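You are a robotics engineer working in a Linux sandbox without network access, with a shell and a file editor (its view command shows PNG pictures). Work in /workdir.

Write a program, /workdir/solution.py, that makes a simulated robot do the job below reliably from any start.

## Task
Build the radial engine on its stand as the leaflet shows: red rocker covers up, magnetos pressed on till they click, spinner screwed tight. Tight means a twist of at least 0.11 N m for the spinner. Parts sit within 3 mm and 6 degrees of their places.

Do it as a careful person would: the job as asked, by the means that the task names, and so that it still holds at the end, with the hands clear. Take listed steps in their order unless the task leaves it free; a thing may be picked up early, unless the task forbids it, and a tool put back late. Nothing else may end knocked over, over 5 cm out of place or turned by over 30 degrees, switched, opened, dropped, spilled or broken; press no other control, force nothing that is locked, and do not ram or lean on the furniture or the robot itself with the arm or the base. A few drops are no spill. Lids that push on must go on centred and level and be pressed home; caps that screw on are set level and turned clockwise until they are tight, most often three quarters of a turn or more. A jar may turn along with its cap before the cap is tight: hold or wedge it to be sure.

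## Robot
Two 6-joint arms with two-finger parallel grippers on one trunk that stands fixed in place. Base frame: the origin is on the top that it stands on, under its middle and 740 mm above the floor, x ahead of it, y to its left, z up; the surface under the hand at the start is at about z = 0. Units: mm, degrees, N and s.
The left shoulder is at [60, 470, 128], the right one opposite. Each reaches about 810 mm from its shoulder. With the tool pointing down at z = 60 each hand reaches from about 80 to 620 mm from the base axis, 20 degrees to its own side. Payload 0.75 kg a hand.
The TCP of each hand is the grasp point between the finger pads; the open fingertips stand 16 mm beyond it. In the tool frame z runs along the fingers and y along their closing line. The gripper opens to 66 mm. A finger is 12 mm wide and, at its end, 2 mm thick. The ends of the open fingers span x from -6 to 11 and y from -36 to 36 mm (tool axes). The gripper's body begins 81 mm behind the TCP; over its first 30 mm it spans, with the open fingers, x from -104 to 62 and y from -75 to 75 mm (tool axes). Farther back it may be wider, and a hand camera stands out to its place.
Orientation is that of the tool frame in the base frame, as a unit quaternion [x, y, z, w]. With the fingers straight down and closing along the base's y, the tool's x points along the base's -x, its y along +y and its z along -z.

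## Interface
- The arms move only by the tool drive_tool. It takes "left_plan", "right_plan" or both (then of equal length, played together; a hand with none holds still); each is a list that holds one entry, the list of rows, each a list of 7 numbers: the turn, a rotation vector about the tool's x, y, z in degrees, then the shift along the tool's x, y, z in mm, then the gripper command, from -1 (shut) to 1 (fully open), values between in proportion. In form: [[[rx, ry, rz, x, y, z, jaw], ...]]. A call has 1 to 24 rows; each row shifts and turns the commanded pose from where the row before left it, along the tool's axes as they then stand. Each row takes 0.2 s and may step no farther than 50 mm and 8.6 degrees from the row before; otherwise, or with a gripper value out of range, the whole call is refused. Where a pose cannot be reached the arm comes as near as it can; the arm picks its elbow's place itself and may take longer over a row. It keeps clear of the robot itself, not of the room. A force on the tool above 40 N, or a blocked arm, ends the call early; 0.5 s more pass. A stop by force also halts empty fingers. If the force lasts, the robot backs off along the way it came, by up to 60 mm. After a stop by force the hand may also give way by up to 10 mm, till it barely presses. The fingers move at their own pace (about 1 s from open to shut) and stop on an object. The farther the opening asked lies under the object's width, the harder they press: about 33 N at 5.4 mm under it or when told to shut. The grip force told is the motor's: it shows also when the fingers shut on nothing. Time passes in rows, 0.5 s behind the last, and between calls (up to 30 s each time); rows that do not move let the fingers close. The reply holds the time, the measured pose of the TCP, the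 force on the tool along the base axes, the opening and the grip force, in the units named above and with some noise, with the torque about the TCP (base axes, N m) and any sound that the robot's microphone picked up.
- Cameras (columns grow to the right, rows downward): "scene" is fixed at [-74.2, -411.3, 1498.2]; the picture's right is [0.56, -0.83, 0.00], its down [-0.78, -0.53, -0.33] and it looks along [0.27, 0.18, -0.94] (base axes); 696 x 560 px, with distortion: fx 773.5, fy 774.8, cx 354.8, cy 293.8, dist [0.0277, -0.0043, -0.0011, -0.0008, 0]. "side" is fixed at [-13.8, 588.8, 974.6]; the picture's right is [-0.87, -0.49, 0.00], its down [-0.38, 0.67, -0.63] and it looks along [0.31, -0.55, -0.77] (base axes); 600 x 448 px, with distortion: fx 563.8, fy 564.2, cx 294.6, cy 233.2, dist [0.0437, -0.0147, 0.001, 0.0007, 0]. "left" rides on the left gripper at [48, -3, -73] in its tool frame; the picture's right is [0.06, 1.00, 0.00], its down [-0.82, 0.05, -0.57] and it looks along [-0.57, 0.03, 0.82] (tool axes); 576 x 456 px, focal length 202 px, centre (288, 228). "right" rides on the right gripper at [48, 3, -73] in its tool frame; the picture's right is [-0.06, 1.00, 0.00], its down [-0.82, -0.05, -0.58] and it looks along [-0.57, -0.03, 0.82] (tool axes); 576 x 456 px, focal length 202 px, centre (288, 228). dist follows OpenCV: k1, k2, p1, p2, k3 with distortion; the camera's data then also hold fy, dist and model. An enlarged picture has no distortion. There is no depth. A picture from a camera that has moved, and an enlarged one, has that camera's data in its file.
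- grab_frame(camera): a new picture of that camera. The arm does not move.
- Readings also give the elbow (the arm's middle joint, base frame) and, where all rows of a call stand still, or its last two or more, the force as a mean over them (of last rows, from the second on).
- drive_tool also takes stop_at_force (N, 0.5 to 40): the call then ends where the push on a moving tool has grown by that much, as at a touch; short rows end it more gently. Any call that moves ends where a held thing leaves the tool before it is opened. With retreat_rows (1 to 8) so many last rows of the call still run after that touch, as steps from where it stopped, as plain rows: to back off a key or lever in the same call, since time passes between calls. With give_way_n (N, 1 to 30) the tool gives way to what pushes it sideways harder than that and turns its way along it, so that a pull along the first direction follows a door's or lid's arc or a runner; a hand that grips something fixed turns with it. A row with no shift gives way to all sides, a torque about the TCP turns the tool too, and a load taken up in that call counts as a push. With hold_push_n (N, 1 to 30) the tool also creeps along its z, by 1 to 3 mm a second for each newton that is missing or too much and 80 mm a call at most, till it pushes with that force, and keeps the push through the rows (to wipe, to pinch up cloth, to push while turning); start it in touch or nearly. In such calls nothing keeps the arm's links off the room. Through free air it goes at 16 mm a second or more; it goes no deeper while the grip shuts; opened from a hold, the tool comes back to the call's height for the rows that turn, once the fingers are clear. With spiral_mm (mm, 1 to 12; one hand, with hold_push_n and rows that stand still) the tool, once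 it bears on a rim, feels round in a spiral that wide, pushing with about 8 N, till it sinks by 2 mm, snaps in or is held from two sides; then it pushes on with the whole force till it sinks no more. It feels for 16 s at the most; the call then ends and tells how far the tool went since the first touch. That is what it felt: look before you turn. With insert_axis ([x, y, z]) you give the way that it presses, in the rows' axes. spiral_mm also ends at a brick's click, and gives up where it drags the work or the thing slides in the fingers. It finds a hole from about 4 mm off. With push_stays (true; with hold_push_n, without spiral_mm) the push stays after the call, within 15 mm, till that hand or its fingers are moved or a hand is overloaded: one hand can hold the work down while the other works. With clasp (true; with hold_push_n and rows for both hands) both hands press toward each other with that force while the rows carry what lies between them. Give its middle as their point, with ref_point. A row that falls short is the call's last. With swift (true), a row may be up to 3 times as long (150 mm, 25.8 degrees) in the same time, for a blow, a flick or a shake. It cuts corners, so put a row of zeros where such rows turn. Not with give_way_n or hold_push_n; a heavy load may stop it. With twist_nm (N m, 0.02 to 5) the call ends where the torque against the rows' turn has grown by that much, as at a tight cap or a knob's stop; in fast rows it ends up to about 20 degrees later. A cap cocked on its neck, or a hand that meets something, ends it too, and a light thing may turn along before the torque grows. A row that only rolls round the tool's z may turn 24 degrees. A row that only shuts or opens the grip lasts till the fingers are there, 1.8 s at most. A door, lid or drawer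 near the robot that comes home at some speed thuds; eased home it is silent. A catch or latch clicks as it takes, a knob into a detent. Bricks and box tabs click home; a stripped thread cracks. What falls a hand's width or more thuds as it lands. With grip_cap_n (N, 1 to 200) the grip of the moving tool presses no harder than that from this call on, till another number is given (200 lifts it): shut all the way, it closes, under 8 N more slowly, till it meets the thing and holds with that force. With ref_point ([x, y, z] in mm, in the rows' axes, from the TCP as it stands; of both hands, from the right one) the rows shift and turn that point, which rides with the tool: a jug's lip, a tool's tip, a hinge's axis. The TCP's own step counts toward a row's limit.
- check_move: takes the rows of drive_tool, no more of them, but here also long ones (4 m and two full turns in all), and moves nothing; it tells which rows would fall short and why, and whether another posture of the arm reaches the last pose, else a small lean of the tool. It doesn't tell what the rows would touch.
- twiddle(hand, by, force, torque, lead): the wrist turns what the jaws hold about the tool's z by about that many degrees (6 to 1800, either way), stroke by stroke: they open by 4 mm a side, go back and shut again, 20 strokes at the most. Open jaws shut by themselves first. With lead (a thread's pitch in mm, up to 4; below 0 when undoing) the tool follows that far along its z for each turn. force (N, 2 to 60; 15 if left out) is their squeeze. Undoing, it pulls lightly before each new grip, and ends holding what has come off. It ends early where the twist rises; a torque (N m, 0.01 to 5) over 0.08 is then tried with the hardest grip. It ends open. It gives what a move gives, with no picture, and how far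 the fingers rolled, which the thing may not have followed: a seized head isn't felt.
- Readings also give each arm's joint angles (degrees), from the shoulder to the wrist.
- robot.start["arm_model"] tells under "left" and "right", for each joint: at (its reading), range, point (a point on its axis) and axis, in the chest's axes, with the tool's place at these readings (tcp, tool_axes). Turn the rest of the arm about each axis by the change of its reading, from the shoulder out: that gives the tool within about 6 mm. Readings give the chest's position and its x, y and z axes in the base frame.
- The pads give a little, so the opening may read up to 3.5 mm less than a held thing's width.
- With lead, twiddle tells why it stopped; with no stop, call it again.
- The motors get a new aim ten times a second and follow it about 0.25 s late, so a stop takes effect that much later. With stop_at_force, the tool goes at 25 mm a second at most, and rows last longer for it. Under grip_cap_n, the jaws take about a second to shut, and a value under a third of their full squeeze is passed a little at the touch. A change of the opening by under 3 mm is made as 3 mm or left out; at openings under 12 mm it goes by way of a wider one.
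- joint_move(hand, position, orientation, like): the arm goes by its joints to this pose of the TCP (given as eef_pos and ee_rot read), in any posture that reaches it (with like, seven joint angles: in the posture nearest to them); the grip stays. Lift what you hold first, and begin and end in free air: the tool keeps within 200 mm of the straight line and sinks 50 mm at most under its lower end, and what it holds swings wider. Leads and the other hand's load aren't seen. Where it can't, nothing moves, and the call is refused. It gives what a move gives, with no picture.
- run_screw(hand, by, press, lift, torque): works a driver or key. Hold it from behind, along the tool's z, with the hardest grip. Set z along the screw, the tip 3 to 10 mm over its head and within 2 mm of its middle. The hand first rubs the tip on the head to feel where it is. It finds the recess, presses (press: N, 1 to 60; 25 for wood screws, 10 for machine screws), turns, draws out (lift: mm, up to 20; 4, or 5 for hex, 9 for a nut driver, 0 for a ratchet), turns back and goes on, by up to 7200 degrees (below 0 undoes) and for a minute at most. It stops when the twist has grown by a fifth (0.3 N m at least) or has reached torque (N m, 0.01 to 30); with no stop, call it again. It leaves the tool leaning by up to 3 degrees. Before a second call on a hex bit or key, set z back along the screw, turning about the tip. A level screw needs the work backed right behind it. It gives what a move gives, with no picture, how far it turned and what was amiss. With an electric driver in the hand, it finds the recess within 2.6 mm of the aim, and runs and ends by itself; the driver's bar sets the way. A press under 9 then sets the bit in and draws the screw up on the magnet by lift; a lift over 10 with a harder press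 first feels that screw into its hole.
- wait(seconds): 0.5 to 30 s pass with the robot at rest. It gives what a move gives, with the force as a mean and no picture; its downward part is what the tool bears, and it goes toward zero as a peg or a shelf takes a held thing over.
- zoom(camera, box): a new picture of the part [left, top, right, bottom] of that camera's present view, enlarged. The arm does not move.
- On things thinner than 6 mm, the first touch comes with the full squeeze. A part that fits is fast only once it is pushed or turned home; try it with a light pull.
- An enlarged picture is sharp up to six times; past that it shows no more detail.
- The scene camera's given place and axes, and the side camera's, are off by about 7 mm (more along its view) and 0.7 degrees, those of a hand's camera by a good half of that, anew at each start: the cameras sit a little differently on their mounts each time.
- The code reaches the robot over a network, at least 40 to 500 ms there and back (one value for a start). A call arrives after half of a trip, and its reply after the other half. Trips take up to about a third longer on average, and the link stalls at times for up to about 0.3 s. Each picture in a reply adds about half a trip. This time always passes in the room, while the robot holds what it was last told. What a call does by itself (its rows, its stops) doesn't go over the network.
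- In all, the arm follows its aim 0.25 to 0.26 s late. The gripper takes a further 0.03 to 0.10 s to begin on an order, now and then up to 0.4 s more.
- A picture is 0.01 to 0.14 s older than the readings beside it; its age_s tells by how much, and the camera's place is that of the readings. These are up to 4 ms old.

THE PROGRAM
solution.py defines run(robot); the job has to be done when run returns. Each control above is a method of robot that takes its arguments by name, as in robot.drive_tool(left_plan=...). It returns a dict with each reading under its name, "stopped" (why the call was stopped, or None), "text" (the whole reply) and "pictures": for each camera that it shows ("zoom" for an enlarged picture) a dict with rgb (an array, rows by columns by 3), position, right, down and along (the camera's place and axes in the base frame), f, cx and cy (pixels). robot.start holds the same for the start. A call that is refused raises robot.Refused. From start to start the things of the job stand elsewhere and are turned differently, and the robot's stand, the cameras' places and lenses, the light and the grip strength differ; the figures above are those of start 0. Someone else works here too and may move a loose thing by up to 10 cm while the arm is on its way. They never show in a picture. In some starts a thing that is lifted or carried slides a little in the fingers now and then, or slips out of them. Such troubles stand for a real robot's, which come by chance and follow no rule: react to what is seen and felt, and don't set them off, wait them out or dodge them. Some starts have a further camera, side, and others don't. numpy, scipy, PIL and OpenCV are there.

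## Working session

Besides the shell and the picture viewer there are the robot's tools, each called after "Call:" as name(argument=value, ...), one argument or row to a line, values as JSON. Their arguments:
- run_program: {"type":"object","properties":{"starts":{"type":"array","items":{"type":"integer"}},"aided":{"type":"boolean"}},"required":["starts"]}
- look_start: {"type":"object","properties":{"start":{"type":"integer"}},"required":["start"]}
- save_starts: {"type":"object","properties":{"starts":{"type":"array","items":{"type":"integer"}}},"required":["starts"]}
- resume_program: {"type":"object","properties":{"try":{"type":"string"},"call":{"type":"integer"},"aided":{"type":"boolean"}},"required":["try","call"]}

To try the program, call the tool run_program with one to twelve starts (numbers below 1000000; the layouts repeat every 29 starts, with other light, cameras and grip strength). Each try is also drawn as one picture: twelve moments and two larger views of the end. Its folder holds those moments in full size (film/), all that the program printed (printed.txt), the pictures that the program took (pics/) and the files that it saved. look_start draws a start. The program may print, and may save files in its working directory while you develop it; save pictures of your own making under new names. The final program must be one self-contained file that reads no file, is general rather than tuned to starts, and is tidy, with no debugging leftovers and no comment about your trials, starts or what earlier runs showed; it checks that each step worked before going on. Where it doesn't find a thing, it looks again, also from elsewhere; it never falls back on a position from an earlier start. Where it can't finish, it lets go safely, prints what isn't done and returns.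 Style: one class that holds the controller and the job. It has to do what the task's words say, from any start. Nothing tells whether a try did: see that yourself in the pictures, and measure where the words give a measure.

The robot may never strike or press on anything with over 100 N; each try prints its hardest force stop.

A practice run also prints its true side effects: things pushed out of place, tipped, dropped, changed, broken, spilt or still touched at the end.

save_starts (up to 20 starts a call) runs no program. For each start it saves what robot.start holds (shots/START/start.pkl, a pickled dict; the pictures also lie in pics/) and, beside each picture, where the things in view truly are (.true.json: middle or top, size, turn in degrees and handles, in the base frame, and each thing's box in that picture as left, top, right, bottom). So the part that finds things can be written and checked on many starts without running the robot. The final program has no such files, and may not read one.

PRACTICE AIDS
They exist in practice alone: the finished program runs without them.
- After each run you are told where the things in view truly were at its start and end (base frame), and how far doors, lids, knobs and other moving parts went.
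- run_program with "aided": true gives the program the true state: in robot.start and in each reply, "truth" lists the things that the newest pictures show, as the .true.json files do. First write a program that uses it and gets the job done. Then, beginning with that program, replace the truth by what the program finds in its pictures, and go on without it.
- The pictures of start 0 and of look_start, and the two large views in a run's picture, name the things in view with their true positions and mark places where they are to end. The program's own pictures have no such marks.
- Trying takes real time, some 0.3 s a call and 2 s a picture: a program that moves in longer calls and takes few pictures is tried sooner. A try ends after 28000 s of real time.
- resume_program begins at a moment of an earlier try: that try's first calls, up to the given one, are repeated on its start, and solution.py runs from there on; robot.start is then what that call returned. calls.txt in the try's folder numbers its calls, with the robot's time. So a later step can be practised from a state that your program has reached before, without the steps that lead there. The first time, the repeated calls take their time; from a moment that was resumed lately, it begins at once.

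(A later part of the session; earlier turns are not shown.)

```bash
cd /workdir; cat src/e_core.py
```

```text
# ---------------------------------------------------------------- the robot and the job

JOINTS = [0, 1, 3, 4, 5, 6]
FRICTION = np.array([0.13, 0.7, 0.4, 0.2, 0.22, 0.15])
SCATTER = np.array([0.05, 0.1, 0.1, 0.1, 0.1, 0.12])
OFFSETS, SAG, MOUNT, WANDER = (slice(k, k + 6) for k in (0, 6, 12, 18))
WANDER_SPREAD = spread(0.35, 0.35, 0.1, 0.1)
SLIDE_SPREAD = np.diag(np.r_[4, 1, 4, np.radians([3, 8, 3])] ** 2)
LEAST_STEP = np.r_[0.2, 0.2, 0.6, np.radians([0.2, 0.2, 0.3])]
UPPER_ARM = 306
DRAG = 7
HOVER = 55
RELAY_COST = 8
TIGHT = 0.13


class EngineBuilder:
    def __init__(self, robot):
        self.robot, self.reply = robot, robot.start
        self.state, self.doubt = np.zeros(0), np.zeros((0, 0))
        self.shapes = {kind: make_shape(entry.solids()) for kind, entry in KINDS.items()}
        self.finger_shapes = [make_shape(finger_solids(side)) for side in (-1, 1)]
        self.open_hand = make_shape([(corners + [0, 33 * side, 0], tone)
                                     for side in (-1, 1) for corners, tone in finger_solids(side)])
        self.right, self.left = self.make_arm("right"), self.make_arm("left")
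        self.parts, self.stand, self.area = [], None, None
        self.last_seen, self.twists, self.clicked = None, [], False

    # ------------------------------------------------------------ kinematics

    def make_arm(self, name):
        model, chest = self.reply["arm_model"][name], np.array(self.reply["chest position"])
        side = 1 if name == "right" else -1
        across, along = np.array([-0.0603 * side, 0.9982, 0]), np.array([-0.5735, -0.0347 * side, 0.8184])
        axes = np.array(model["axis"])[JOINTS]
        arm = Record(name=name, side=side, zero=np.array(model["at"])[JOINTS], limits=np.array(model["range"])[JOINTS],
                     axes=axes / np.linalg.norm(axes, axis=1)[:, None], pivots=np.array(model["point"])[JOINTS] + chest,
                     tool=frame(squared_up(model["tool_axes"]), model["tcp"] + chest),
                     mount=frame(squared_up([across, np.cross(along, across), along]), (47.8, 2.9 * side, -72.3)),
                     lag=np.c_[np.zeros(6), FRICTION], lag_doubt=np.array([np.diag([0.3, 0.25 * f]) ** 2 for f in FRICTION]),
                     ways=np.zeros(6), opening=66.0, held=None, parked=False)
        arm.slots = self.new_slots(np.diag(np.r_[[0.7, 1.2, 1.5, 2, 2, 2], [0, 0.8, 0.8, 1, 1, 0], 2.5, 2.5, 4,
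                                                 np.radians([0.35] * 3), np.sqrt(WANDER_SPREAD.diagonal())]) ** 2)
        self.read_joints(arm)
        arm.aim, arm.aim_joints, arm.last_look = self.forward(arm, arm.joints)[0], arm.joints, arm.joints
        return arm

    def forward(self, arm, joints):
        """The tool's pose as it would read at these joint angles, and its Jacobian for each degree."""
        pose, axes, pivots = np.eye(4), np.empty((6, 3)), np.empty((6, 3))
        for k in range(6):
            axes[k], pivots[k] = pose[:3, :3] @ arm.axes[k], moved(pose, arm.pivots[k])
            rotation = cv2.Rodrigues(arm.axes[k] * np.radians(joints[k] - arm.zero[k]))[0]
            pose = pose @ frame(rotation, arm.pivots[k] - rotation @ arm.pivots[k])
        pose = pose @ arm.tool
        return pose, np.radians(np.c_[np.cross(axes, pose[:3, 3] - pivots), axes].T)

    def solve(self, arm, goal, joints, pose_at=None):
        """The joint angles near these that bring the tool to goal, or None."""
        for _ in range(25):
            pose, jacobian = self.forward(arm, joints)
            if pose_at:
                pose = pose_at(arm, joints)
            miss = np.r_[goal[:3, 3] - pose[:3, 3], Rotation.from_matrix(goal[:3, :3] @ pose[:3, :3].T).as_rotvec()]
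            step = np.linalg.lstsq(jacobian, miss, rcond=None)[0]
            joints = joints + step * min(1, 20 / (np.abs(step).max() + 1e-9))
            if np.abs(step).max() < 0.003:
                return joints
        return None

    def read_joints(self, arm):
        pose = frame(Rotation.from_quat(self.reply[arm.name + "_ee_rot"]).as_matrix(), self.reply[arm.name + "_eef_pos"])
        told = np.array(self.reply[arm.name + "_joint angles"])[JOINTS]
        solved = self.solve(arm, pose, told)
        arm.joints = told if solved is None else solved

    def posture(self, arm, goal, seed=None, margin=1.0):
        """Joint angles, elbow up or near seed, that truly bring the tool to goal; None if there are none within the limits,
        or if the elbow would swing out behind the shoulder over the table's edge."""
        wrist = moved(goal, [0, 0, -200]) - arm.pivots[1]
        if np.linalg.norm(wrist) > 600 - margin:
            return None
        waist = np.degrees(np.arctan2(wrist[1], wrist[0]))
        elbow_up = np.array([waist, 15, 85, 0, 80, wrapped(waist - heading(goal) + 180)])
        joints = self.solve(arm, goal, elbow_up if seed is None else seed, self.tool_pose)
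        if joints is None:
            return None
        if seed is None:
            joints[5] = wrapped(joints[5])
        within = ((joints > arm.limits[:, 0] + margin) & (joints < arm.limits[:, 1] - margin)).all()
        elbow_out = -arm.side * np.sin(np.radians(joints[0])) * np.sin(np.radians(min(0, joints[1] + 11))) * UPPER_ARM
        return joints if within and elbow_out < 75 - 4 * margin else None

    # ------------------------------------------------------------ the filter

    def new_slots(self, covariance):
        slots = len(self.state) + np.arange(len(covariance))
        self.state = np.r_[self.state, np.zeros(len(covariance))]
        self.doubt = np.pad(self.doubt, (0, len(covariance)))
        self.doubt[np.ix_(slots, slots)] = covariance
        return slots

    def tool_pose(self, arm, joints=None, state=None):
        """Where the tool truly is: the joints have offsets, sag under their load and wander a little."""
        joints = arm.joints if joints is None else joints
        errors = (self.state if state is None else state)[arm.slots]
        load = np.degrees(self.forward(arm, joints)[1][2]) / 500
        return self.forward(arm, joints + errors[OFFSETS] + errors[SAG] * load)[0] @ twist(errors[WANDER])

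    def camera_pose(self, arm, state=None):
        state = self.state if state is None else state
        return self.tool_pose(arm, state=state) @ arm.mount @ twist(state[arm.slots][MOUNT])

    def own_pose(self, part, state=None):
        """A part's pose in the axes of what bears it: the room, a tool or the stand."""
        return part.anchor @ twist((self.state if state is None else state)[part.slots])

    def pose(self, part, state=None):
        own = self.own_pose(part, state)
        if part.bearer is None:
            return own
        return (self.pose(part.bearer, state) if part.bearer is self.stand else self.tool_pose(part.bearer, state=state)) @ own

    def new_part(self, kind, pose, covariance):
        part = Record(kind=kind, traits=KINDS[kind], shape=self.shapes[kind], slots=self.new_slots(covariance), bearer=None,
                      anchor=pose, home=None)
        self.parts.append(part)
        return part

    def forget(self, part):
        self.parts = [other for other in self.parts if other is not part]

    def lose(self, part, how):
        """Gives up a part's place, so that it is sought anew."""
        self.last_seen = self.pose(part)[:2, 3]
        self.forget(part)
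        self.left.held = self.right.held = None
        raise Stuck(f"the {part.kind} {how}")

    def put(self, part, bearer, pose, covariance):
        """Forgets what was known of a part's place, and starts anew from this."""
        part.bearer, part.anchor = bearer, pose
        self.state[part.slots] = self.doubt[part.slots] = self.doubt[:, part.slots] = 0
        self.doubt[np.ix_(part.slots, part.slots)] = covariance

    def play(self, part, across, along, tilt, spin):
        """A spread for this part. The spin of a smooth round one is of no account."""
        return spread(across, along, tilt, 0.01 if part.traits.round and not part.traits.pitch else spin)

    def loosen(self, part, covariance):
        self.doubt[np.ix_(part.slots, part.slots)] += covariance

    def let_wander(self, arm):
        kept = np.exp(-np.abs(arm.joints - arm.last_look).sum() / 25)
        slots, arm.last_look = arm.slots[WANDER], arm.joints
        self.state[slots] *= kept
        self.doubt[slots] *= kept
        self.doubt[:, slots] *= kept
        self.doubt[np.ix_(slots, slots)] += (1 - kept ** 2) * WANDER_SPREAD

    def sensitivity(self, seen_at, slots, state):
        """How the twist of the pose seen_at(state) changes with these slots of the state."""
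        back, gains = inverse(seen_at(state)), np.zeros((6, len(state)))
        for slot in slots:
            nudged = state.copy()
            nudged[slot] += 1e-4
            gains[:, slot] = untwist(back @ seen_at(nudged)) * 1e4
        return gains

    def absorb(self, seen_at, slots, seen, rest, noise):
        """The iterated Kalman update for one fitted pose."""
        state = self.state
        for _ in range(3):
            gains = self.sensitivity(seen_at, slots, state)
            surprise = rest - untwist(inverse(seen) @ seen_at(state)) + gains @ (state - self.state)
            gain = self.doubt @ gains.T @ np.linalg.inv(gains @ self.doubt @ gains.T + noise)
            state = self.state + gain @ surprise
        doubt = self.doubt - gain @ gains @ self.doubt
        self.state, self.doubt = state, (doubt + doubt.T) / 2

    # ------------------------------------------------------------ looking with a hand's camera

    def zoom_on(self, arm, points):
        """An enlarged picture of the hand's camera that holds these points of the room."""
        whole = self.robot.start["pictures"][arm.name]
        size = np.array(whole["rgb"].shape[1::-1])
        local = moved(inverse(self.camera_pose(arm)), points)
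        pixels = project(whole, local[local[:, 2] > 20]).clip(0, size)
        low, high = np.percentile(pixels, (0.5, 99.5), axis=0)
        half = size / 2 * np.clip(((high - low) / size).max(), 1 / 6, 1)
        centre = np.clip((low + high) / 2, half, size - half)
        box = [int(round(v)) for v in np.r_[centre - half, centre + half]]
        return dict(self.robot.zoom(camera=arm.name, box=box)["pictures"]["zoom"])

    def bodies(self, arm, first):
        view = inverse(self.camera_pose(arm))
        tool, half = view @ self.tool_pose(arm), self.reply[arm.name + "_grip_width"] / 2
        fingers = [(shape, tool @ shift(y=side * half)) for shape, side in zip(self.finger_shapes, (-1, 1))]
        return [(part.shape, view @ self.pose(part)) for part in [first] + [p for p in self.parts if p is not first]] + fingers

    def measure(self, arm, part, picture):
        """Fits a part to a picture, as expected and as if it had been displaced. A match goes into the filter."""
        def seen_at(state):
            return inverse(self.camera_pose(arm, state)) @ self.pose(part, state)

        slots = np.r_[arm.slots, part.slots, self.stand.slots if part.bearer is self.stand else []].astype(int)
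        expected, bodies = seen_at(self.state), self.bodies(arm, part)
        ray = (inverse(expected)[:3, 3] - part.shape.middle) * part.traits.size_doubt
        floor = spread(0.08, 0.08, 0.06, 0.06)
        floor[:3, :3] += np.outer(ray, ray)
        gains = self.sensitivity(seen_at, slots, self.state)
        prior = gains @ self.doubt @ gains.T + floor
        if part is arm.held:
            displaced = carried_over(inverse(self.own_pose(part)) @ shift(*PAD), SLIDE_SPREAD)
        else:
            displaced = self.play(part, *((6, 0.3, 0.3, 6) if part.bearer is None else (2, 4, 5, 5)))
        fit, other = fit_shape(picture, bodies, prior), fit_shape(picture, bodies, prior + displaced)
        score, other_score = (each.score if each else 0 for each in (fit, other))
        if max(score, other_score) < (part.traits.least_score if part.bearer is None else FAINT):
            return False
        if other_score > score + 0.025:
            fit = other
            self.loosen(part, displaced)
        self.absorb(seen_at, slots, expected @ twist(fit.twist), fit.rest, fit.doubt + floor)
        return True

    def look(self, arm, parts, margin=4.0):
        """Measures these parts in one picture. Tells for each whether it was there."""
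        self.let_wander(arm)
        points = np.vstack([moved(self.pose(part), part.shape.points[::8]) for part in parts])
        picture = self.zoom_on(arm, np.vstack([points + margin * way for way in block([-1, 1], [-1, 1], [0])]))
        return [self.measure(arm, part, picture) for part in parts]

    def calibrate_camera(self, arm):
        """Finds how the camera sits on the hand, from the open fingers."""
        def seen_at(state):
            return inverse(arm.mount @ twist(state[arm.slots][MOUNT]))

        tips = moved(self.tool_pose(arm), block([-20, 30], [-55, 55], [-10, 25]))
        picture, slots = self.zoom_on(arm, tips), arm.slots[MOUNT]
        gains = self.sensitivity(seen_at, slots, self.state)
        fit = fit_shape(picture, [(self.open_hand, seen_at(self.state))], gains @ self.doubt @ gains.T)
        if fit and fit.score > 0.3:
            self.absorb(seen_at, slots, seen_at(self.state) @ twist(fit.twist), fit.rest, fit.doubt + spread(0.3, 0.3, 0.2, 0.2))

    # ------------------------------------------------------------ moving

    def take_reply(self, reply):
        self.reply = reply
        self.clicked |= any(word in str(reply.get("heard")) for word in ("snap", "click"))
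        for arm in (self.right, self.left):
            self.read_joints(arm)
        return not reply["stopped"]

    def rows(self, arm, poses):
        steps = [untwist(inverse(before) @ pose) for before, pose in zip([arm.aim] + poses, poses)]
        return [[float(v) for v in np.r_[np.degrees(step[3:]), step[:3], arm.opening / 33 - 1]] for step in steps]

    def drive(self, arm, poses, **options):
        """Plays these commanded poses, one a row. False if the call was stopped."""
        rows, arm.aim = self.rows(arm, poses), poses[-1]
        for first in range(0, len(rows), 24):
            if not self.take_reply(self.robot.drive_tool(**{arm.name + "_plan": [rows[first:first + 24]]}, **options)):
                self.reset_aim(arm)
                self.check_grip(arm)
                return False
        self.check_grip(arm)
        return True

    def check_grip(self, arm):
        if arm.held and self.reply[arm.name + "_grip_width"] < arm.held.traits.width / 2:
            self.lose(arm.held, "slipped out of the fingers")

    def reset_aim(self, arm):
        arm.aim, arm.aim_joints, arm.ways = self.forward(arm, arm.joints)[0], arm.joints, np.zeros(6)

    def renew_aim(self, arm):
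        """Tells the arm outright the pose that the rows are reckoned from; a push or a shortfall leaves that uncertain."""
        with contextlib.suppress(self.robot.Refused):
            self.take_reply(self.robot.joint_move(
                hand=arm.name, position=list(arm.aim[:3, 3]), like=self.reply[arm.name + "_joint angles"],
                orientation=list(Rotation.from_matrix(arm.aim[:3, :3]).as_quat())))

    def path(self, arm, start, end, count):
        """Commanded poses from one set of joint angles to another. Up and down, the TCP goes straight."""
        poses = [self.forward(arm, joints)[0] for joints in np.linspace(start, end, count + 1)]
        if np.linalg.norm(poses[-1][:2, 3] - poses[0][:2, 3]) > 60:
            return poses
        return [frame(pose[:3, :3], place) for pose, place in zip(poses, np.linspace(poses[0][:3, 3], poses[-1][:3, 3], count + 1))]

    def paced_path(self, arm, start, end, pace):
        samples = self.path(arm, start, end, 8)
        steps = np.array([untwist(inverse(before) @ pose) for before, pose in zip(samples, samples[1:])])
        rows = max(np.linalg.norm(steps[:, :3], axis=1).max() / pace, np.degrees(np.linalg.norm(steps[:, 3:], axis=1).max()) / 7.5)
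        return self.path(arm, start, end, max(1, int(np.ceil(8 * rows))))[1:]

    def move_joints(self, arm, targets, pace, free):
        """Moves through these joint angles, leading each joint by what its load and its friction hold back."""
        poses, joints = [], arm.joints
        for target in targets:
            ways = np.sign(target - joints) * (np.abs(target - joints) > 0.02)
            aimed = np.clip(target + arm.lag[:, 0] + ways * arm.lag[:, 1], arm.limits[:, 0] + 0.5, arm.limits[:, 1] - 0.5)
            poses += self.paced_path(arm, arm.aim_joints, aimed, pace)
            joints, arm.aim_joints, arm.ways = target, aimed, ways
        start = arm.joints
        if not self.drive(arm, poses):
            raise Stuck("a move was cut short: " + self.reply["stopped"])
        if free and np.abs(joints - arm.joints).max() > 1.5:
            self.renew_aim(arm)
        travel = np.abs(arm.joints - start)[:5].sum()
        arm.lag_doubt += np.outer(SCATTER, [0.5, 0.12])[:, None] ** 2 * np.eye(2) * (0.5 + travel / 2)
        for k in np.nonzero(ways)[0] if free else []:
            row = np.array([1, ways[k]])
            gain = arm.lag_doubt[k] @ row / (row @ arm.lag_doubt[k] @ row + SCATTER[k] ** 2)
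            arm.lag[k] += gain * np.clip(joints[k] - arm.joints[k], -0.8, 0.8)
            arm.lag_doubt[k] -= np.outer(gain, row @ arm.lag_doubt[k])
        arm.lag[:, 1] = arm.lag[:, 1].clip(0.3 * FRICTION, 2.5 * FRICTION)

    def go(self, arm, *goals, pace=30.0, free=True):
        """Moves the tool through these true poses. Through free air, that also shows how its joints lag."""
        targets = [arm.joints]
        for goal in goals:
            near = np.abs(untwist(inverse(self.tool_pose(arm, targets[-1])) @ goal) / [60, 60, 60, 0.2, 0.2, 0.2]).max() < 1
            targets.append(self.posture(arm, goal, targets[-1] if near else None))
            if targets[-1] is None:
                raise Stuck("a pose is out of reach")
        self.move_joints(arm, targets[1:], pace, free)

    def miss(self, arm, goal, point):
        """The shift that a point riding with the tool lacks of where goal would have it, and the turn that is lacking."""
        pose = self.tool_pose(arm)
        return np.r_[moved(goal, point) - moved(pose, point), Rotation.from_matrix(goal[:3, :3] @ pose[:3, :3].T).as_rotvec()]

    def steer(self, arm, step, point):
        """Shifts a point riding with the tool, and turns the tool, a little. A joint turns back only where that is worth it."""
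        pose, jacobian = self.forward(arm, arm.joints)
        jacobian[:3] += np.cross(jacobian[3:].T, pose[:3, :3] @ point).T
        turns = np.linalg.solve(jacobian, step)
        moving = (turns * arm.ways > 0) | (np.linalg.norm(jacobian * turns / LEAST_STEP[:, None], axis=0) > 1)
        aimed = arm.aim_joints + moving * (turns + (np.sign(turns) - arm.ways) * 0.75 * arm.lag[:, 1])
        poses = self.paced_path(arm, arm.aim_joints, aimed, 4)
        arm.aim_joints, arm.ways = aimed, np.where(moving, np.sign(turns), arm.ways)
        return self.drive(arm, poses)

    def lower(self, arm, goal, point, height, stride, slack=0.0, push=4.0):
        """Steers a point riding with the tool down to this height over where goal has it, heeding no sideways miss
        within slack. False where it is blocked: there the aim has run ahead by push mm, and more than friction resists."""
        ahead, miss = 0.0, self.miss(arm, goal, point)
        while -miss[2] > height + 0.5:
            drop = min(stride, max(-miss[2] - height, 1.5)) if ahead < 2.5 else 1.5
            aside = miss[:2] * max(0, 1 - slack / np.linalg.norm(miss[:2]))
            force = self.reply[arm.name + "_ft_force"][2]
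            if ahead > push + (0 if force > DRAG else 4) or (ahead > 0 and force > DRAG + 2.5 * push):
                return False
            if not self.steer(arm, np.r_[0.6 * aside, -drop, 0.5 * miss[3:]], point):
                return False
            before, miss = miss, self.miss(arm, goal, point)
            ahead = max(0.0, ahead + drop - 1.1 * max(0.0, miss[2] - before[2]))
        return True

    def rest(self, arm):
        """Aims at where the arm is, so that it no longer presses."""
        self.move_joints(arm, [arm.joints], 20, False)

    def press(self, arm, force, **options):
        """Lets the arm push straight down with this force, then rest."""
        lower = self.solve(arm, shift(z=-10) @ self.tool_pose(arm), arm.joints, self.tool_pose)
        way = (inverse(self.forward(arm, arm.joints)[0]) @ self.forward(arm, lower)[0])[:3, 3]
        self.drive(arm, [arm.aim] * 3, hold_push_n=force, insert_axis=list(way / np.linalg.norm(way)), **options)
        self.reset_aim(arm)

    def set_jaws(self, arm, opening):
        """Lets the arm rest where it is, then works the fingers, which then hold nothing that is known."""
        self.rest(arm)
        arm.opening, arm.held = float(np.clip(opening, 0, 66)), None
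        self.drive(arm, [arm.aim])
```

```bash
cd /workdir; cat src/f_plan.py
```

```text
    # ------------------------------------------------------------ choosing a hold

    def obstacles(self, place, without):
        """Points on the other parts and on the robot's own feet and trunk, near a place."""
        foot = lathe([(105, 10)] + [(70, z) for z in range(30, 200, 15)])
        points = np.vstack([moved(self.pose(part), part.shape.cloud) for part in self.parts if part is not without]
                           + [foot + [*arm.pivots[0][:2], 0] for arm in (self.left, self.right)]
                           + [lathe([(30, z) for z in range(0, 300, 15)])])
        return points[np.hypot(*(points[:, :2] - place[:2, 3]).T) < 230]

    def gaps(self, part, pose):
        """How far the points of a part that lay so would be from other things."""
        return KDTree(np.vstack([self.obstacles(pose, part), [0, 0, 0]])).query(moved(pose, part.shape.cloud))[0]

    def hand_cost(self, tool, solids, points):
        """Grows as the hand comes near other things or stands out beyond the place of work; infinite where it would hit."""
        local, gap = moved(inverse(tool), points), 12.0
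        for corners, faces in solids:
            near = local[((local > corners.min(0) - gap) & (local < corners.max(0) + gap)).all(1)]
            if len(near):
                gap = min(gap, (near @ faces[:, :3].T + faces[:, 3]).max(1).min())
        x, y, z = moved(tool, np.vstack([corners for corners, _ in solids])).T
        beyond = np.array([(x - z / 2).max() - self.area.front, self.area.right - y.min()]).clip(0)
        return np.inf if gap < 0.5 else 5 / (gap + 0.5) + ((beyond / 10) ** 2).sum()

    def reaches(self, arm, tool, headroom, margin=4):
        return all(self.posture(arm, shift(z=height) @ tool, margin=margin) is not None for height in (0, headroom))

    def clears_body(self, arm, tool):
        """Near the robot's feet, asks it whether the hand could come there, and a little nearer and lower still."""
        inward = min((np.r_[foot - tool[:2, 3], 0] for foot in (arm.pivots[0][:2], np.zeros(2))), key=np.linalg.norm)
        if np.linalg.norm(inward) > 240:
            return True
        joints = self.posture(arm, shift(*inward / np.linalg.norm(inward) * 4 - [0, 0, 4]) @ tool)
        if joints is None:
            return False
        rows = self.rows(arm, self.path(arm, arm.aim_joints, joints, 6)[1:])
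        return "fall short" not in self.robot.check_move(**{arm.name + "_plan": [rows]})["text"]

    def best_spin(self, arm, grip, limit, place, spins, solids, points, headroom):
        """The cost and the angle of the best way to turn a hold about the upright axis of a place, if it is under the limit."""
        tools = {spin: place @ turn("z", spin) @ grip for spin in spins}
        for cost, spin in sorted((self.hand_cost(tool, solids, points), spin) for spin, tool in tools.items()):
            if cost < limit and self.reaches(arm, tools[spin], headroom) and self.clears_body(arm, tools[spin]):
                return cost, spin
        return np.inf, 0

    def plan(self, arm, part, here, seat):
        """The best hold to take a part with from here and bring it to a seat, and the seat turned to suit; or None."""
        def room(place, spins, spare, headroom):
            solids = [(corners, ConvexHull(corners).equations) for corners in hand_solids(min(66, part.traits.width + spare))]
            return place, spins, solids, self.obstacles(place, part), headroom

        start = room(here, ROUND if part.traits.round else [0], 14, HOVER)
        end = room(self.seat_pose(seat), seat.spins, 7, seat.gates[0].top + 22)
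        best, limit = None, np.inf
        for grip, cost in part.traits.holds:
            setting, seat_spin = self.best_spin(arm, grip, limit - cost, *end)
            taking, spin = self.best_spin(arm, grip, limit - cost - setting, *start) if setting < np.inf else (np.inf, 0)
            if taking < np.inf:
                limit = cost + taking + setting
                best = Record(cost=limit, grip=turn("z", spin) @ grip,
                              seat=Record(**{**vars(seat), "pose": seat.pose @ turn("z", seat_spin - spin)}))
        return best

    def seat_pose(self, seat):
        return seat.pose if seat.base is None else self.pose(seat.base) @ seat.pose

    # ------------------------------------------------------------ travelling

    def hang(self, arm, tool):
        """How far the fingers, or what they hold, reach below the TCP."""
        points = moved(self.own_pose(arm.held), arm.held.shape.corners) if arm.held else np.zeros((0, 3))
        return -(np.vstack([points, block([-6, 11], [-36, 36], [16])]) @ tool[2, :3]).min()

    def aloft(self, arm, tool, level):
        """A pose over this one that clears the level; drawn toward the shoulder or turned a little where the arm needs that."""
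        raised = shift(*tool[:2, 3], max(tool[2, 3], level + self.hang(arm, tool)))
        inward = np.r_[arm.pivots[0][:2] - tool[:2, 3], 0]
        for drawn, spin in itertools.product(range(0, 200, 15), (0, -5, 5)):
            pose = shift(*inward / np.linalg.norm(inward) * drawn) @ raised @ turn("z", spin) @ frame(tool[:3, :3])
            if self.posture(arm, pose, margin=2) is not None:
                return pose
        raise Stuck("a way is out of reach")

    def travel(self, arm, goal):
        """Takes the tool to goal, over the engine if that is near the way. The other hand makes room first."""
        self.park(self.left if arm is self.right else self.right)
        self.fly(arm, goal)
        arm.parked = False

    def fly(self, arm, goal):
        start = self.tool_pose(arm)
        if np.abs(untwist(inverse(start) @ goal) / [25, 25, 25, 0.2, 0.2, 0.2]).max() < 1:
            self.go(arm, goal)
            return
        low = [self.posture(arm, self.aloft(arm, pose, 60)) for pose in (start, goal)]
        way = np.array([pose[:2, 3] for pose in self.path(arm, *low, 20)])
        level = 60 if self.stand and np.hypot(*(way - self.pose(self.stand)[:2, 3]).T).min() > 230 else SHAFT_TOP + 25
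        self.go(arm, self.aloft(arm, start, level), self.aloft(arm, goal, level), goal)

    def park(self, arm):
        if not arm.parked:
            self.fly(arm, shift(290, -420 * arm.side, 260) @ DOWN)
            arm.parked = True

    # ------------------------------------------------------------ searching

    def overview(self, arm, x, y, yaw):
        """Brings a hand's camera high over a place, or as near as it can come, and maps the colours below."""
        tool = self.aloft(arm, shift(x, y, 400) @ turn("z", yaw) @ turn("y", 3) @ DOWN @ shift(-48, 0, 73), 0)
        self.travel(arm, tool)
        self.let_wander(arm)
        width = self.robot.start["pictures"][arm.name]["rgb"].shape[1]
        pictures = [self.robot.zoom(camera=arm.name, box=[left, 0, left + width // 2, CLEAR_ROWS])["pictures"]["zoom"]
                    for left in (0, width // 2)]
        return colour_maps(pictures, self.camera_pose(arm))

    def free_cells(self):
        """The cells where a loose part could lie."""
        taken = np.zeros(GRID.shape[:2], np.uint8)
        for part in self.parts:
            cells = np.round((moved(self.pose(part), part.shape.cloud)[:, :2] - GRID[0, 0]) / CELL).astype(int)
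            taken[tuple(cells.clip(0, np.array(taken.shape) - 1).T)] = 1
        free = cv2.distanceTransform(1 - taken, cv2.DIST_L2, 3) > 10 / CELL
        for arm in (self.left, self.right):
            free &= np.linalg.norm(GRID - arm.pivots[0][:2], axis=2) > 125
        return free & (GRID[..., 0] > 90) & (GRID[..., 0] < 540)

    def guesses(self, maps, kind, near, radius):
        """Poses on the mats where a part of this kind may lie, the likeliest first."""
        headings = [0] if KINDS[kind].round else range(0, 180, 4) if kind == "propeller" else range(0, 360, 8)
        scores, angles = np.array([mark_scores(view, MARKS[kind], headings) for view in maps]).transpose(1, 0, 2, 3)
        best = cv2.GaussianBlur(scores.max(0), (0, 0), 0.8) / (1 + (np.linalg.norm(GRID - near, axis=2) / radius) ** 6)
        for _ in range(COUNTS.get(kind, 1) + 3):
            i, j = np.unravel_index((best * self.free_cells()).argmax(), best.shape)
            if best[i, j] < 0.07:
                return
            yield shift(*GRID[i, j]) @ turn("z", angles[scores[:, i, j].argmax(), i, j])
            best[np.linalg.norm(GRID - GRID[i, j], axis=2) < 16] = 0

    def find_stand(self):
        """Finds the stand, and looks at it from several sides to learn the errors of the right arm."""
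        for x, y in ((300, -220), (380, -260), (230, -200), (300, -400)):
            pose = next(self.guesses([self.overview(self.right, x, y, 0)], "stand", (x, y), 400), None)
            if pose is not None:
                self.stand = self.new_part("stand", pose, spread(30, 0.3, 0.15, 11))
                if self.look(self.right, [self.stand], 25)[0] and all(
                        self.look_at_stand(*view) for view in ((0, 0, 45), (70, 0, 30), (-40, 15, 25))):
                    return
                self.parts, self.stand = [], None
        raise Stuck("the stand is not to be found")

    def look_at_stand(self, yaw, tilt, clearance):
        above = shift(*self.pose(self.stand)[:2, 3], SHAFT_TOP + clearance + 16) @ turn("z", yaw) @ turn("y", -tilt) @ DOWN
        self.go(self.right, self.aloft(self.right, above, 0))
        return self.look(self.right, [self.stand], 12)[0]

    def is_there(self, part):
        """Looks at a part that is only guessed from close by. True if it is there, and is none of the known ones."""
        place = self.pose(part)[:2, 3]
        for arm, short in itertools.product((self.right, self.left), (30, 80, 130, 180, -20)):
            x, y = place - arm.pivots[0][:2]
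            above = shift(*place, SHAFT_TOP + 41) @ turn("z", np.degrees(np.arctan2(y, x))) @ shift(-short) @ DOWN
            if self.reaches(arm, above, 0):
                arm.opening = 66
                with contextlib.suppress(Stuck):
                    self.travel(arm, above)
                    return self.look(arm, [part], 18)[0] and np.mean(self.gaps(part, self.pose(part)) < 2.5) < 0.15
        return False

    def missing(self, kind):
        return COUNTS.get(kind, 1) - sum(part.kind == kind for part in self.parts)

    def search(self, views, near, radius, unevenness):
        """Looks from these places for the parts whose place is not known. They may lie so much off the level of the mats."""
        maps = [self.overview(*view) for view in views]
        for kind in filter(self.missing, MARKS):
            for pose in self.guesses(maps, kind, near, radius):
                part = self.new_part(kind, shift(z=MAT_TOP) @ pose, np.zeros((6, 6)))
                self.loosen(part, self.play(part, 5, unevenness, unevenness / 2, 8))
                if not self.is_there(part):
                    self.forget(part)
                if not self.missing(kind):
                    break

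    def find_parts(self):
        """Searches till no part is missing: round where one was lost, all over the table, and once more from other sides."""
        (x, y), right = self.pose(self.stand)[:2, 3], self.right
        searches = [([(right, ahead, y + aside, 0) for ahead, aside in ((235, 120), (400, 60), (400, -240), (235, -240))],
                     (x, y), 520, 4 if self.area else 0.3),
                    ([(right, x - 60, y + 170, 40), (right, x + 90, y - 100, 60), (right, x - 40, y - 160, -50),
                      (self.left, x, y + 330, -30)], (x, y), 650, 4)]
        if self.last_seen is not None:
            searches.insert(0, ([(right, *self.last_seen, 0)], self.last_seen, 160, 4))
        for search in searches:
            if any(map(self.missing, MARKS)):
                self.search(*search)
        self.last_seen = None

    def loose_parts(self, kind):
        """The parts of this kind that are still to be fitted."""
        def known():
            return [part for part in self.parts if part.kind == kind and part.bearer is None]

        if self.last_seen is not None or not known():
            self.find_parts()
        if not known():
            raise Stuck(f"no {kind} is to be found")
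        return known()
```

```bash
cd /workdir; cat src/g_job.py
```

```text
    # ------------------------------------------------------------ taking and setting down

    def pick(self, arm, part, grip):
        arm.opening = min(66, part.traits.width + 14)
        self.travel(arm, shift(z=HOVER) @ self.pose(part) @ grip)
        for height, margin in ((HOVER, 14), (22, 4)):
            if height < HOVER:
                self.go(arm, shift(z=height) @ self.pose(part) @ grip, pace=15)
            if not self.look(arm, [part], margin)[0]:
                self.lose(part, "is not where it was")
        if self.posture(arm, self.pose(part) @ grip) is None:
            raise Stuck(f"the {part.kind} takes another hold")
        if not any(self.lower(arm, self.pose(part) @ grip, PAD, height, 6) for height in (0, 1, 2)):
            raise Stuck(f"the fingers do not come down to the {part.kind}")
        self.set_jaws(arm, 0)
        for _ in range(2):
            if self.reply[arm.name + "_grip_width"] > part.traits.width + 0.5:
                self.set_jaws(arm, part.traits.width + 6)
                self.set_jaws(arm, 0)
        if abs(self.reply[arm.name + "_grip_width"] - part.traits.width + 1) > 4:
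            self.lose(part, "did not come well between the fingers")
        place = self.pose(part)
        if place[2, 3] < MAT_TOP + 5:
            part.home = shift(*place[:3, 3]) @ turn("z", heading(place))
        self.put(part, arm, inverse(self.tool_pose(arm)) @ place, self.play(part, 1, 0.7, 1.5, 2))
        arm.held = part
        self.go(arm, shift(z=25) @ self.tool_pose(arm), pace=10)
        self.look(arm, [part])

    def over_seat(self, part, seat, offset):
        """The tool's pose that has the held part this far from its seat, in the seat's axes."""
        return self.seat_pose(seat) @ shift(*offset) @ inverse(self.own_pose(part))

    def offset(self, part, seat):
        return moved(inverse(self.seat_pose(seat)) @ self.pose(part), seat.point) - seat.point

    def slant(self, part, seat):
        return lean(inverse(self.seat_pose(seat)) @ self.pose(part))

    def is_home(self, part, seat, within):
        return np.linalg.norm(self.offset(part, seat)) < within and (seat.guided or self.slant(part, seat) < 5)

    def inspect(self, arm, part, spot):
        """Measures the held part over a free spot, where it stands out well."""
        self.travel(arm, shift(z=25) @ spot @ inverse(self.own_pose(part)))
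        self.loosen(part, self.play(part, 1, 1, 2, 2))
        self.look(arm, [part])

    def set_down(self, arm, part, spot):
        self.inspect(arm, part, spot)
        self.lower(arm, spot @ inverse(self.own_pose(part)), self.own_pose(part)[:3, 3], -8, 3, push=3)
        pose = self.pose(part)
        self.set_jaws(arm, part.traits.width + 14)
        self.put(part, None, shift(*pose[:2, 3], spot[2, 3]) @ turn("z", heading(pose)), self.play(part, 5, 0.3, 0.2, 4))
        self.go(arm, shift(z=HOVER) @ self.tool_pose(arm), pace=12, free=False)

    def lay_back(self, arm, part):
        """Sets the held part down where it came from or where another has lain, turned as the arm needs it."""
        homes = [part.home] + [other.home for other in self.parts if other.bearer is self.stand]
        for home, spin in itertools.product(homes, (0, -15, 15, -30, 30, -60, 60, -90, 90, 180)):
            spot = home @ turn("z", spin)
            tool = spot @ inverse(self.own_pose(part))
            unmoved = home is part.home and spin == 0
            if self.reaches(arm, tool, 25, 2) and (unmoved or self.gaps(part, spot).min() > 8):
                self.set_down(arm, part, spot)
                return
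        raise Stuck(f"there is no place to lay the {part.kind}")

    def plan_relay(self, arm, part, seat):
        """The best way for this hand to lay a part where another has lain, for the right hand to take it; or None."""
        spots, best = [other.home for other in self.parts if other.bearer is self.stand], None
        for spot in sorted(spots, key=lambda spot: max(distance(arm, spot), distance(self.right, spot)))[:4]:
            for spins in [ROUND] if part.traits.round else [[spin] for spin in range(0, 360, 45)]:
                first = self.plan(arm, part, self.pose(part), seat_on(None, spot, gate(10), spins=spins))
                second = first and self.gaps(part, first.seat.pose).min() > 10 and self.plan(self.right, part, first.seat.pose, seat)
                if second and (best is None or first.cost + second.cost < best.cost):
                    best = Record(cost=first.cost + second.cost, arm=arm, grip=first.grip, spot=first.seat.pose)
            if best and best.cost < RELAY_COST:
                break
        return best

    def easiest_pair(self, parts, seats):
        """Which of several like parts goes to which seat next: one that sits badly, then near parts and far seats."""
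        def cost(pair):
            part, seat = pair
            plan = self.plan(self.right, part, self.pose(part), seat)
            return ((min(plan.cost, 50) if plan else 60) - 100 * (self.pose(part)[2, 3] > MAT_TOP + 20)
                    + distance(self.right, self.pose(part)) / 100 - distance(self.right, self.seat_pose(seat)) / 10)

        return min(((part, seat) for part in parts for seat in seats), key=cost)

    def take(self, part, seat):
        """Gets a part into the right hand, laying it elsewhere first if that makes it much easier. Returns the plan for it."""
        plan = self.plan(self.right, part, self.pose(part), seat)
        if plan is None or plan.cost > RELAY_COST:
            relay = self.plan_relay(self.left, part, seat) or self.plan_relay(self.right, part, seat)
            if relay and (plan is None or relay.cost < plan.cost - 3):
                self.pick(relay.arm, part, relay.grip)
                self.set_down(relay.arm, part, relay.spot)
                plan = self.plan(self.right, part, self.pose(part), seat)
        if plan is None:
            raise Stuck(f"the {part.kind} is out of reach")
        self.pick(self.right, part, plan.grip)
        return plan

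    # ------------------------------------------------------------ fitting a part to the engine

    def look_at_engine(self, arm):
        """Measures the stand, and the topmost of the large parts on its shaft."""
        self.loosen(self.stand, spread(0.4, 0.01, 0.01, 0.25))
        fitted = {part.kind: part for part in self.parts if part.bearer is self.stand}
        topmost = [fitted[kind] for kind in ("propeller", "nose", "cover") if kind in fitted][:1]
        return any(self.look(arm, [self.stand] + topmost))

    def slid_since(self, part, before):
        """How far the held part has shifted at the pads, and pitched between them, since it had that pose in the tool."""
        change = untwist(shift(*-PAD) @ self.own_pose(part) @ inverse(before) @ shift(*PAD))
        return np.array([np.linalg.norm(change[:3]), abs(np.degrees(change[4]))])

    def sink(self, arm, part, seat, height, stride, aside=None, push=4.0):
        """Lowers the held part to a height over its seat; it may find its own way unless an offset is given."""
        goal = self.over_seat(part, seat, (*((0, 0) if aside is None else aside), 0))
        return self.lower(arm, goal, moved(self.own_pose(part), seat.point), height, stride, 0.5 if aside is None else 0, push)

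    def pass_gates(self, arm, part, seat, boldness, across):
        for entry in seat.gates:
            entered = self.offset(part, seat)[2] < entry.top - 1
            aside = None if entry.aside is None else np.multiply(entry.aside, 0 if entered else boldness) + (0, across)
            if entry is not seat.gates[0] and not self.sink(arm, part, seat, entry.top + 3, 7):
                return
            if entry is not seat.gates[0] and aside is not None and self.offset(part, seat)[2] > entry.passed:
                point = moved(self.own_pose(part), seat.point)
                self.steer(arm, self.miss(arm, self.over_seat(part, seat, (*aside, 0)), point) * [0.8, 0.8, 0, 0, 0, 0], point)
            if not self.sink(arm, part, seat, entry.passed, 2.2, aside, entry.push):
                return
        if self.sink(arm, part, seat, 4, 5 if seat.guided else 3.5, push=min(4, seat.push)):
            self.sink(arm, part, seat, -0.3, 2.5, push=seat.push)

    def slide_on(self, arm, part, seat):
        """Takes a guided part down to its seat, feeling for the way where it is blocked. True once it is home."""
        for _ in range(4):
            self.pass_gates(arm, part, seat, 1, 0)
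            height = self.offset(part, seat)[2]
            if height < 1.5 or self.clicked:
                return True
            self.press(arm, 5, spiral_mm=2)
            self.look(arm, [part])
            if self.offset(part, seat)[2] > height - 1:
                break
        return self.offset(part, seat)[2] < 2.2

    def ease_in(self, arm, part, seat):
        """Takes any other part down to its seat. Where it catches, it eases off and tries more to one side, then the other."""
        before, across = self.own_pose(part), 0
        for attempt in range(4):
            self.pass_gates(arm, part, seat, 1 + 0.5 * attempt, across)
            across = -np.copysign(0.7, across or self.offset(part, seat)[1])
            self.rest(arm)
            self.look(arm, [part])
            if self.is_home(part, seat, 2.2):
                return True
            if (self.slid_since(part, before) > (1.5, 3)).any():
                break
        return False

    def insert(self, arm, part, plan):
        """Brings the held part onto its seat. False where that takes a new hold."""
        seat, first, blocked = plan.seat, plan.seat.gates[0], 0
        for _ in range(6):
            if blocked == 3 or (self.slid_since(part, inverse(plan.grip)) > (6, 11)).any():
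                break
            self.travel(arm, self.over_seat(part, seat, (*first.aside, first.top + 20)))
            self.go(arm, self.over_seat(part, seat, (*first.aside, first.top + 12)), pace=5)
            before = self.own_pose(part)
            self.loosen(part, self.play(part, 0.3, 0.3, 0.5, 0.5))
            self.look(arm, [part])
            if (self.slid_since(part, before) > (1.5, 3)).any():
                self.inspect(arm, part, part.home)
                continue
            self.look_at_engine(arm)
            self.clicked = False
            if (self.slide_on if seat.guided else self.ease_in)(arm, part, seat):
                return True
            blocked += 1
            self.go(arm, shift(z=first.top + 20 - self.offset(part, seat)[2]) @ self.tool_pose(arm), pace=5, free=False)
            self.renew_aim(arm)
        return False

    def press_till_click(self, arm):
        for force in (15, 24, 30):
            if not self.clicked:
                self.press(arm, force)
        if not self.clicked:
            raise Stuck("the magneto does not click")

    def release(self, arm, part, seat):
        """Lets go of a part that was felt to be home, and looks at it. False if it is seen not to sit there."""
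        self.set_jaws(arm, part.traits.width + 7)
        self.put(part, self.stand, inverse(self.pose(self.stand)) @ self.seat_pose(seat), self.play(part, 0.5, 1, 1, 2))
        sits = True
        for _ in range(2):
            self.go(arm, shift(z=20) @ self.tool_pose(arm), pace=8, free=False)
            self.renew_aim(arm)
            self.look_at_engine(arm)
            if self.look(arm, [part])[0]:
                sits = self.is_home(part, seat, 4 if seat.guided else 2.5)
                if sits:
                    break
        return sits

    # ------------------------------------------------------------ the spinner

    def wind(self, arm):
        """Rolls the wrist clockwise, slowly where the twist rises, as far as it goes. True once the spinner is tight."""
        careful, strained = 0, 0
        while arm.joints[5] < 150 or (careful and arm.joints[5] < 168):
            poses = [arm.aim @ turn("z", angle) for angle in ((2.5,) if careful else (8, 16, 24))]
            ran = self.drive(arm, poses, **({} if careful else {"twist_nm": 0.1}))
            arm.aim_joints = self.solve(arm, arm.aim, arm.joints)
            self.twists.append(self.reply[arm.name + "_wrist_torque"][2])
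            rise = self.twists[-1] - np.median(self.twists)
            strained = strained + 1 if rise > TIGHT else 0
            if strained >= 3 or (strained == 2 and rise > 2 * TIGHT):
                return True
            careful = 8 if not ran or rise > TIGHT / 2 else max(0, careful - 1)
        return False

    def screw_on(self, arm, part, seat):
        """Turns the spinner, which stands on its thread, stroke by stroke till it is tight."""
        for _ in range(7):
            self.release(arm, part, seat)
            arm.opening = part.traits.width + 14
            self.move_joints(arm, [np.r_[arm.joints[:5], -165]], 20, True)
            self.look_at_engine(arm)
            centre = self.seat_pose(seat)[:3, 3] + [0, 0, 0.5]
            self.lower(arm, shift(*centre) @ turn("z", heading(self.tool_pose(arm)) + 180) @ part.traits.holds[0][0], PAD, 0, 4)
            self.set_jaws(arm, 0)
            if self.wind(arm):
                self.release(arm, part, seat)
                return
        raise Stuck("the spinner does not come tight")

    # ------------------------------------------------------------ the job

    def steps(self):
        """The leaflet: each kind of part with its seats."""
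        def on_shaft(height, *gates, hollow=0, spins=ROUND):
            top = SHAFT_TOP - height - hollow
            return [seat_on(stand, shift(z=height), gate(top, min(18, top - 3)), *gates, spins=spins)]

        stand = self.stand
        yield "ring", [seat_on(stand, shift(z=34.2), gate(7), guided=False)]
        yield "drum", on_shaft(46)
        yield "cylinder", [seat_on(stand, turn("z", angle) @ shift(58, 0, 48), gate(20, 1.3, (1.4, 0), 2.5),
                                   gate(15.8, 4.8, (-0.5, 0), 2.5), spins=[0], point=(-22, 0, 6), push=3, guided=False)
                           for angle in NOTCHES]
        yield "cover", on_shaft(69.3, gate(15, 4, None, 6), spins=[0])
        cover = next(part for part in self.parts if part.kind == "cover" and part.bearer is stand)
        yield "magneto", [seat_on(stand, turn("z", angle) @ shift(DOWEL_RADIUS, 0, 81), gate(12), push=12) for angle in DOWELS]
        yield "planet", [seat_on(cover, turn("z", angle) @ shift(PIN_RADIUS, 0, 19), gate(12)) for angle in PINS]
        yield "sun", on_shaft(88, gate(12, aside=None))
        yield "nose", on_shaft(88, gate(12, aside=None), hollow=23.7)
        yield "propeller", on_shaft(120, spins=(0, 180))
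        yield "spinner", [seat_on(stand, shift(z=140.5), gate(9.5, 5))]

    def fit(self, part, seat):
        arm = self.right
        plan = self.take(part, seat)
        if not self.insert(arm, part, plan):
            raise Stuck(f"the {part.kind} does not go on in this hold")
        if part.kind == "magneto":
            self.press_till_click(arm)
        if part.kind == "spinner":
            self.screw_on(arm, part, plan.seat)
        elif not self.release(arm, part, plan.seat) and part.kind != "magneto":
            self.put(part, None, self.pose(part), self.play(part, 1, 1, 1, 2))
            raise Stuck(f"the {part.kind} does not sit well")

    def free_hands(self):
        """Lays what the hands hold back where it came from, and opens them."""
        for arm in (self.left, self.right):
            if arm.held:
                self.lay_back(arm, arm.held)
            elif arm.opening == 0:
                self.set_jaws(arm, self.reply[arm.name + "_grip_width"] + 14)

    def persist(self, step, attempts):
        """Does a step with free hands, and again after each mishap. Returns what the step does."""
        for left in reversed(range(attempts)):
            try:
                self.free_hands()
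                return step()
            except (Stuck, self.robot.Refused) as mishap:
                if not left:
                    raise Stuck(str(mishap)) from mishap
                print(f"Trying again: {mishap}.")

    def fit_one(self, kind, seats):
        """Fits a part of this kind to one of these seats. Returns the seats that are left."""
        part, seat = self.easiest_pair(self.loose_parts(kind), seats)
        self.fit(part, seat)
        return [other for other in seats if other is not seat]

    def prepare(self):
        if not self.stand:
            for arm in (self.right, self.left):
                self.calibrate_camera(arm)
            self.find_stand()
        self.find_parts()
        places = np.array([self.pose(part)[:2, 3] for part in self.parts])
        self.area = Record(front=places[:, 0].max() + 25, right=min(places[:, 1].min() - 15, self.right.pivots[0][1] - 125))

    def withdraw(self):
        for arm in (self.left, self.right):
            self.park(arm)

    def build(self):
        undone = [kind for kind in KINDS if kind != "stand"]
        try:
            self.persist(self.prepare, 2)
            for kind, seats in self.steps():
                while seats:
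                    seats = self.persist(functools.partial(self.fit_one, kind, seats), 7)
                undone.remove(kind)
            print("The engine is built.")
        except Stuck as trouble:
            print(f"Giving up: {trouble}. Not done: {', '.join(undone)}.")
        try:
            self.persist(self.withdraw, 3)
        except Stuck as trouble:
            print(f"The hands are not clear: {trouble}.")


def run(robot):
    EngineBuilder(robot).build()
```

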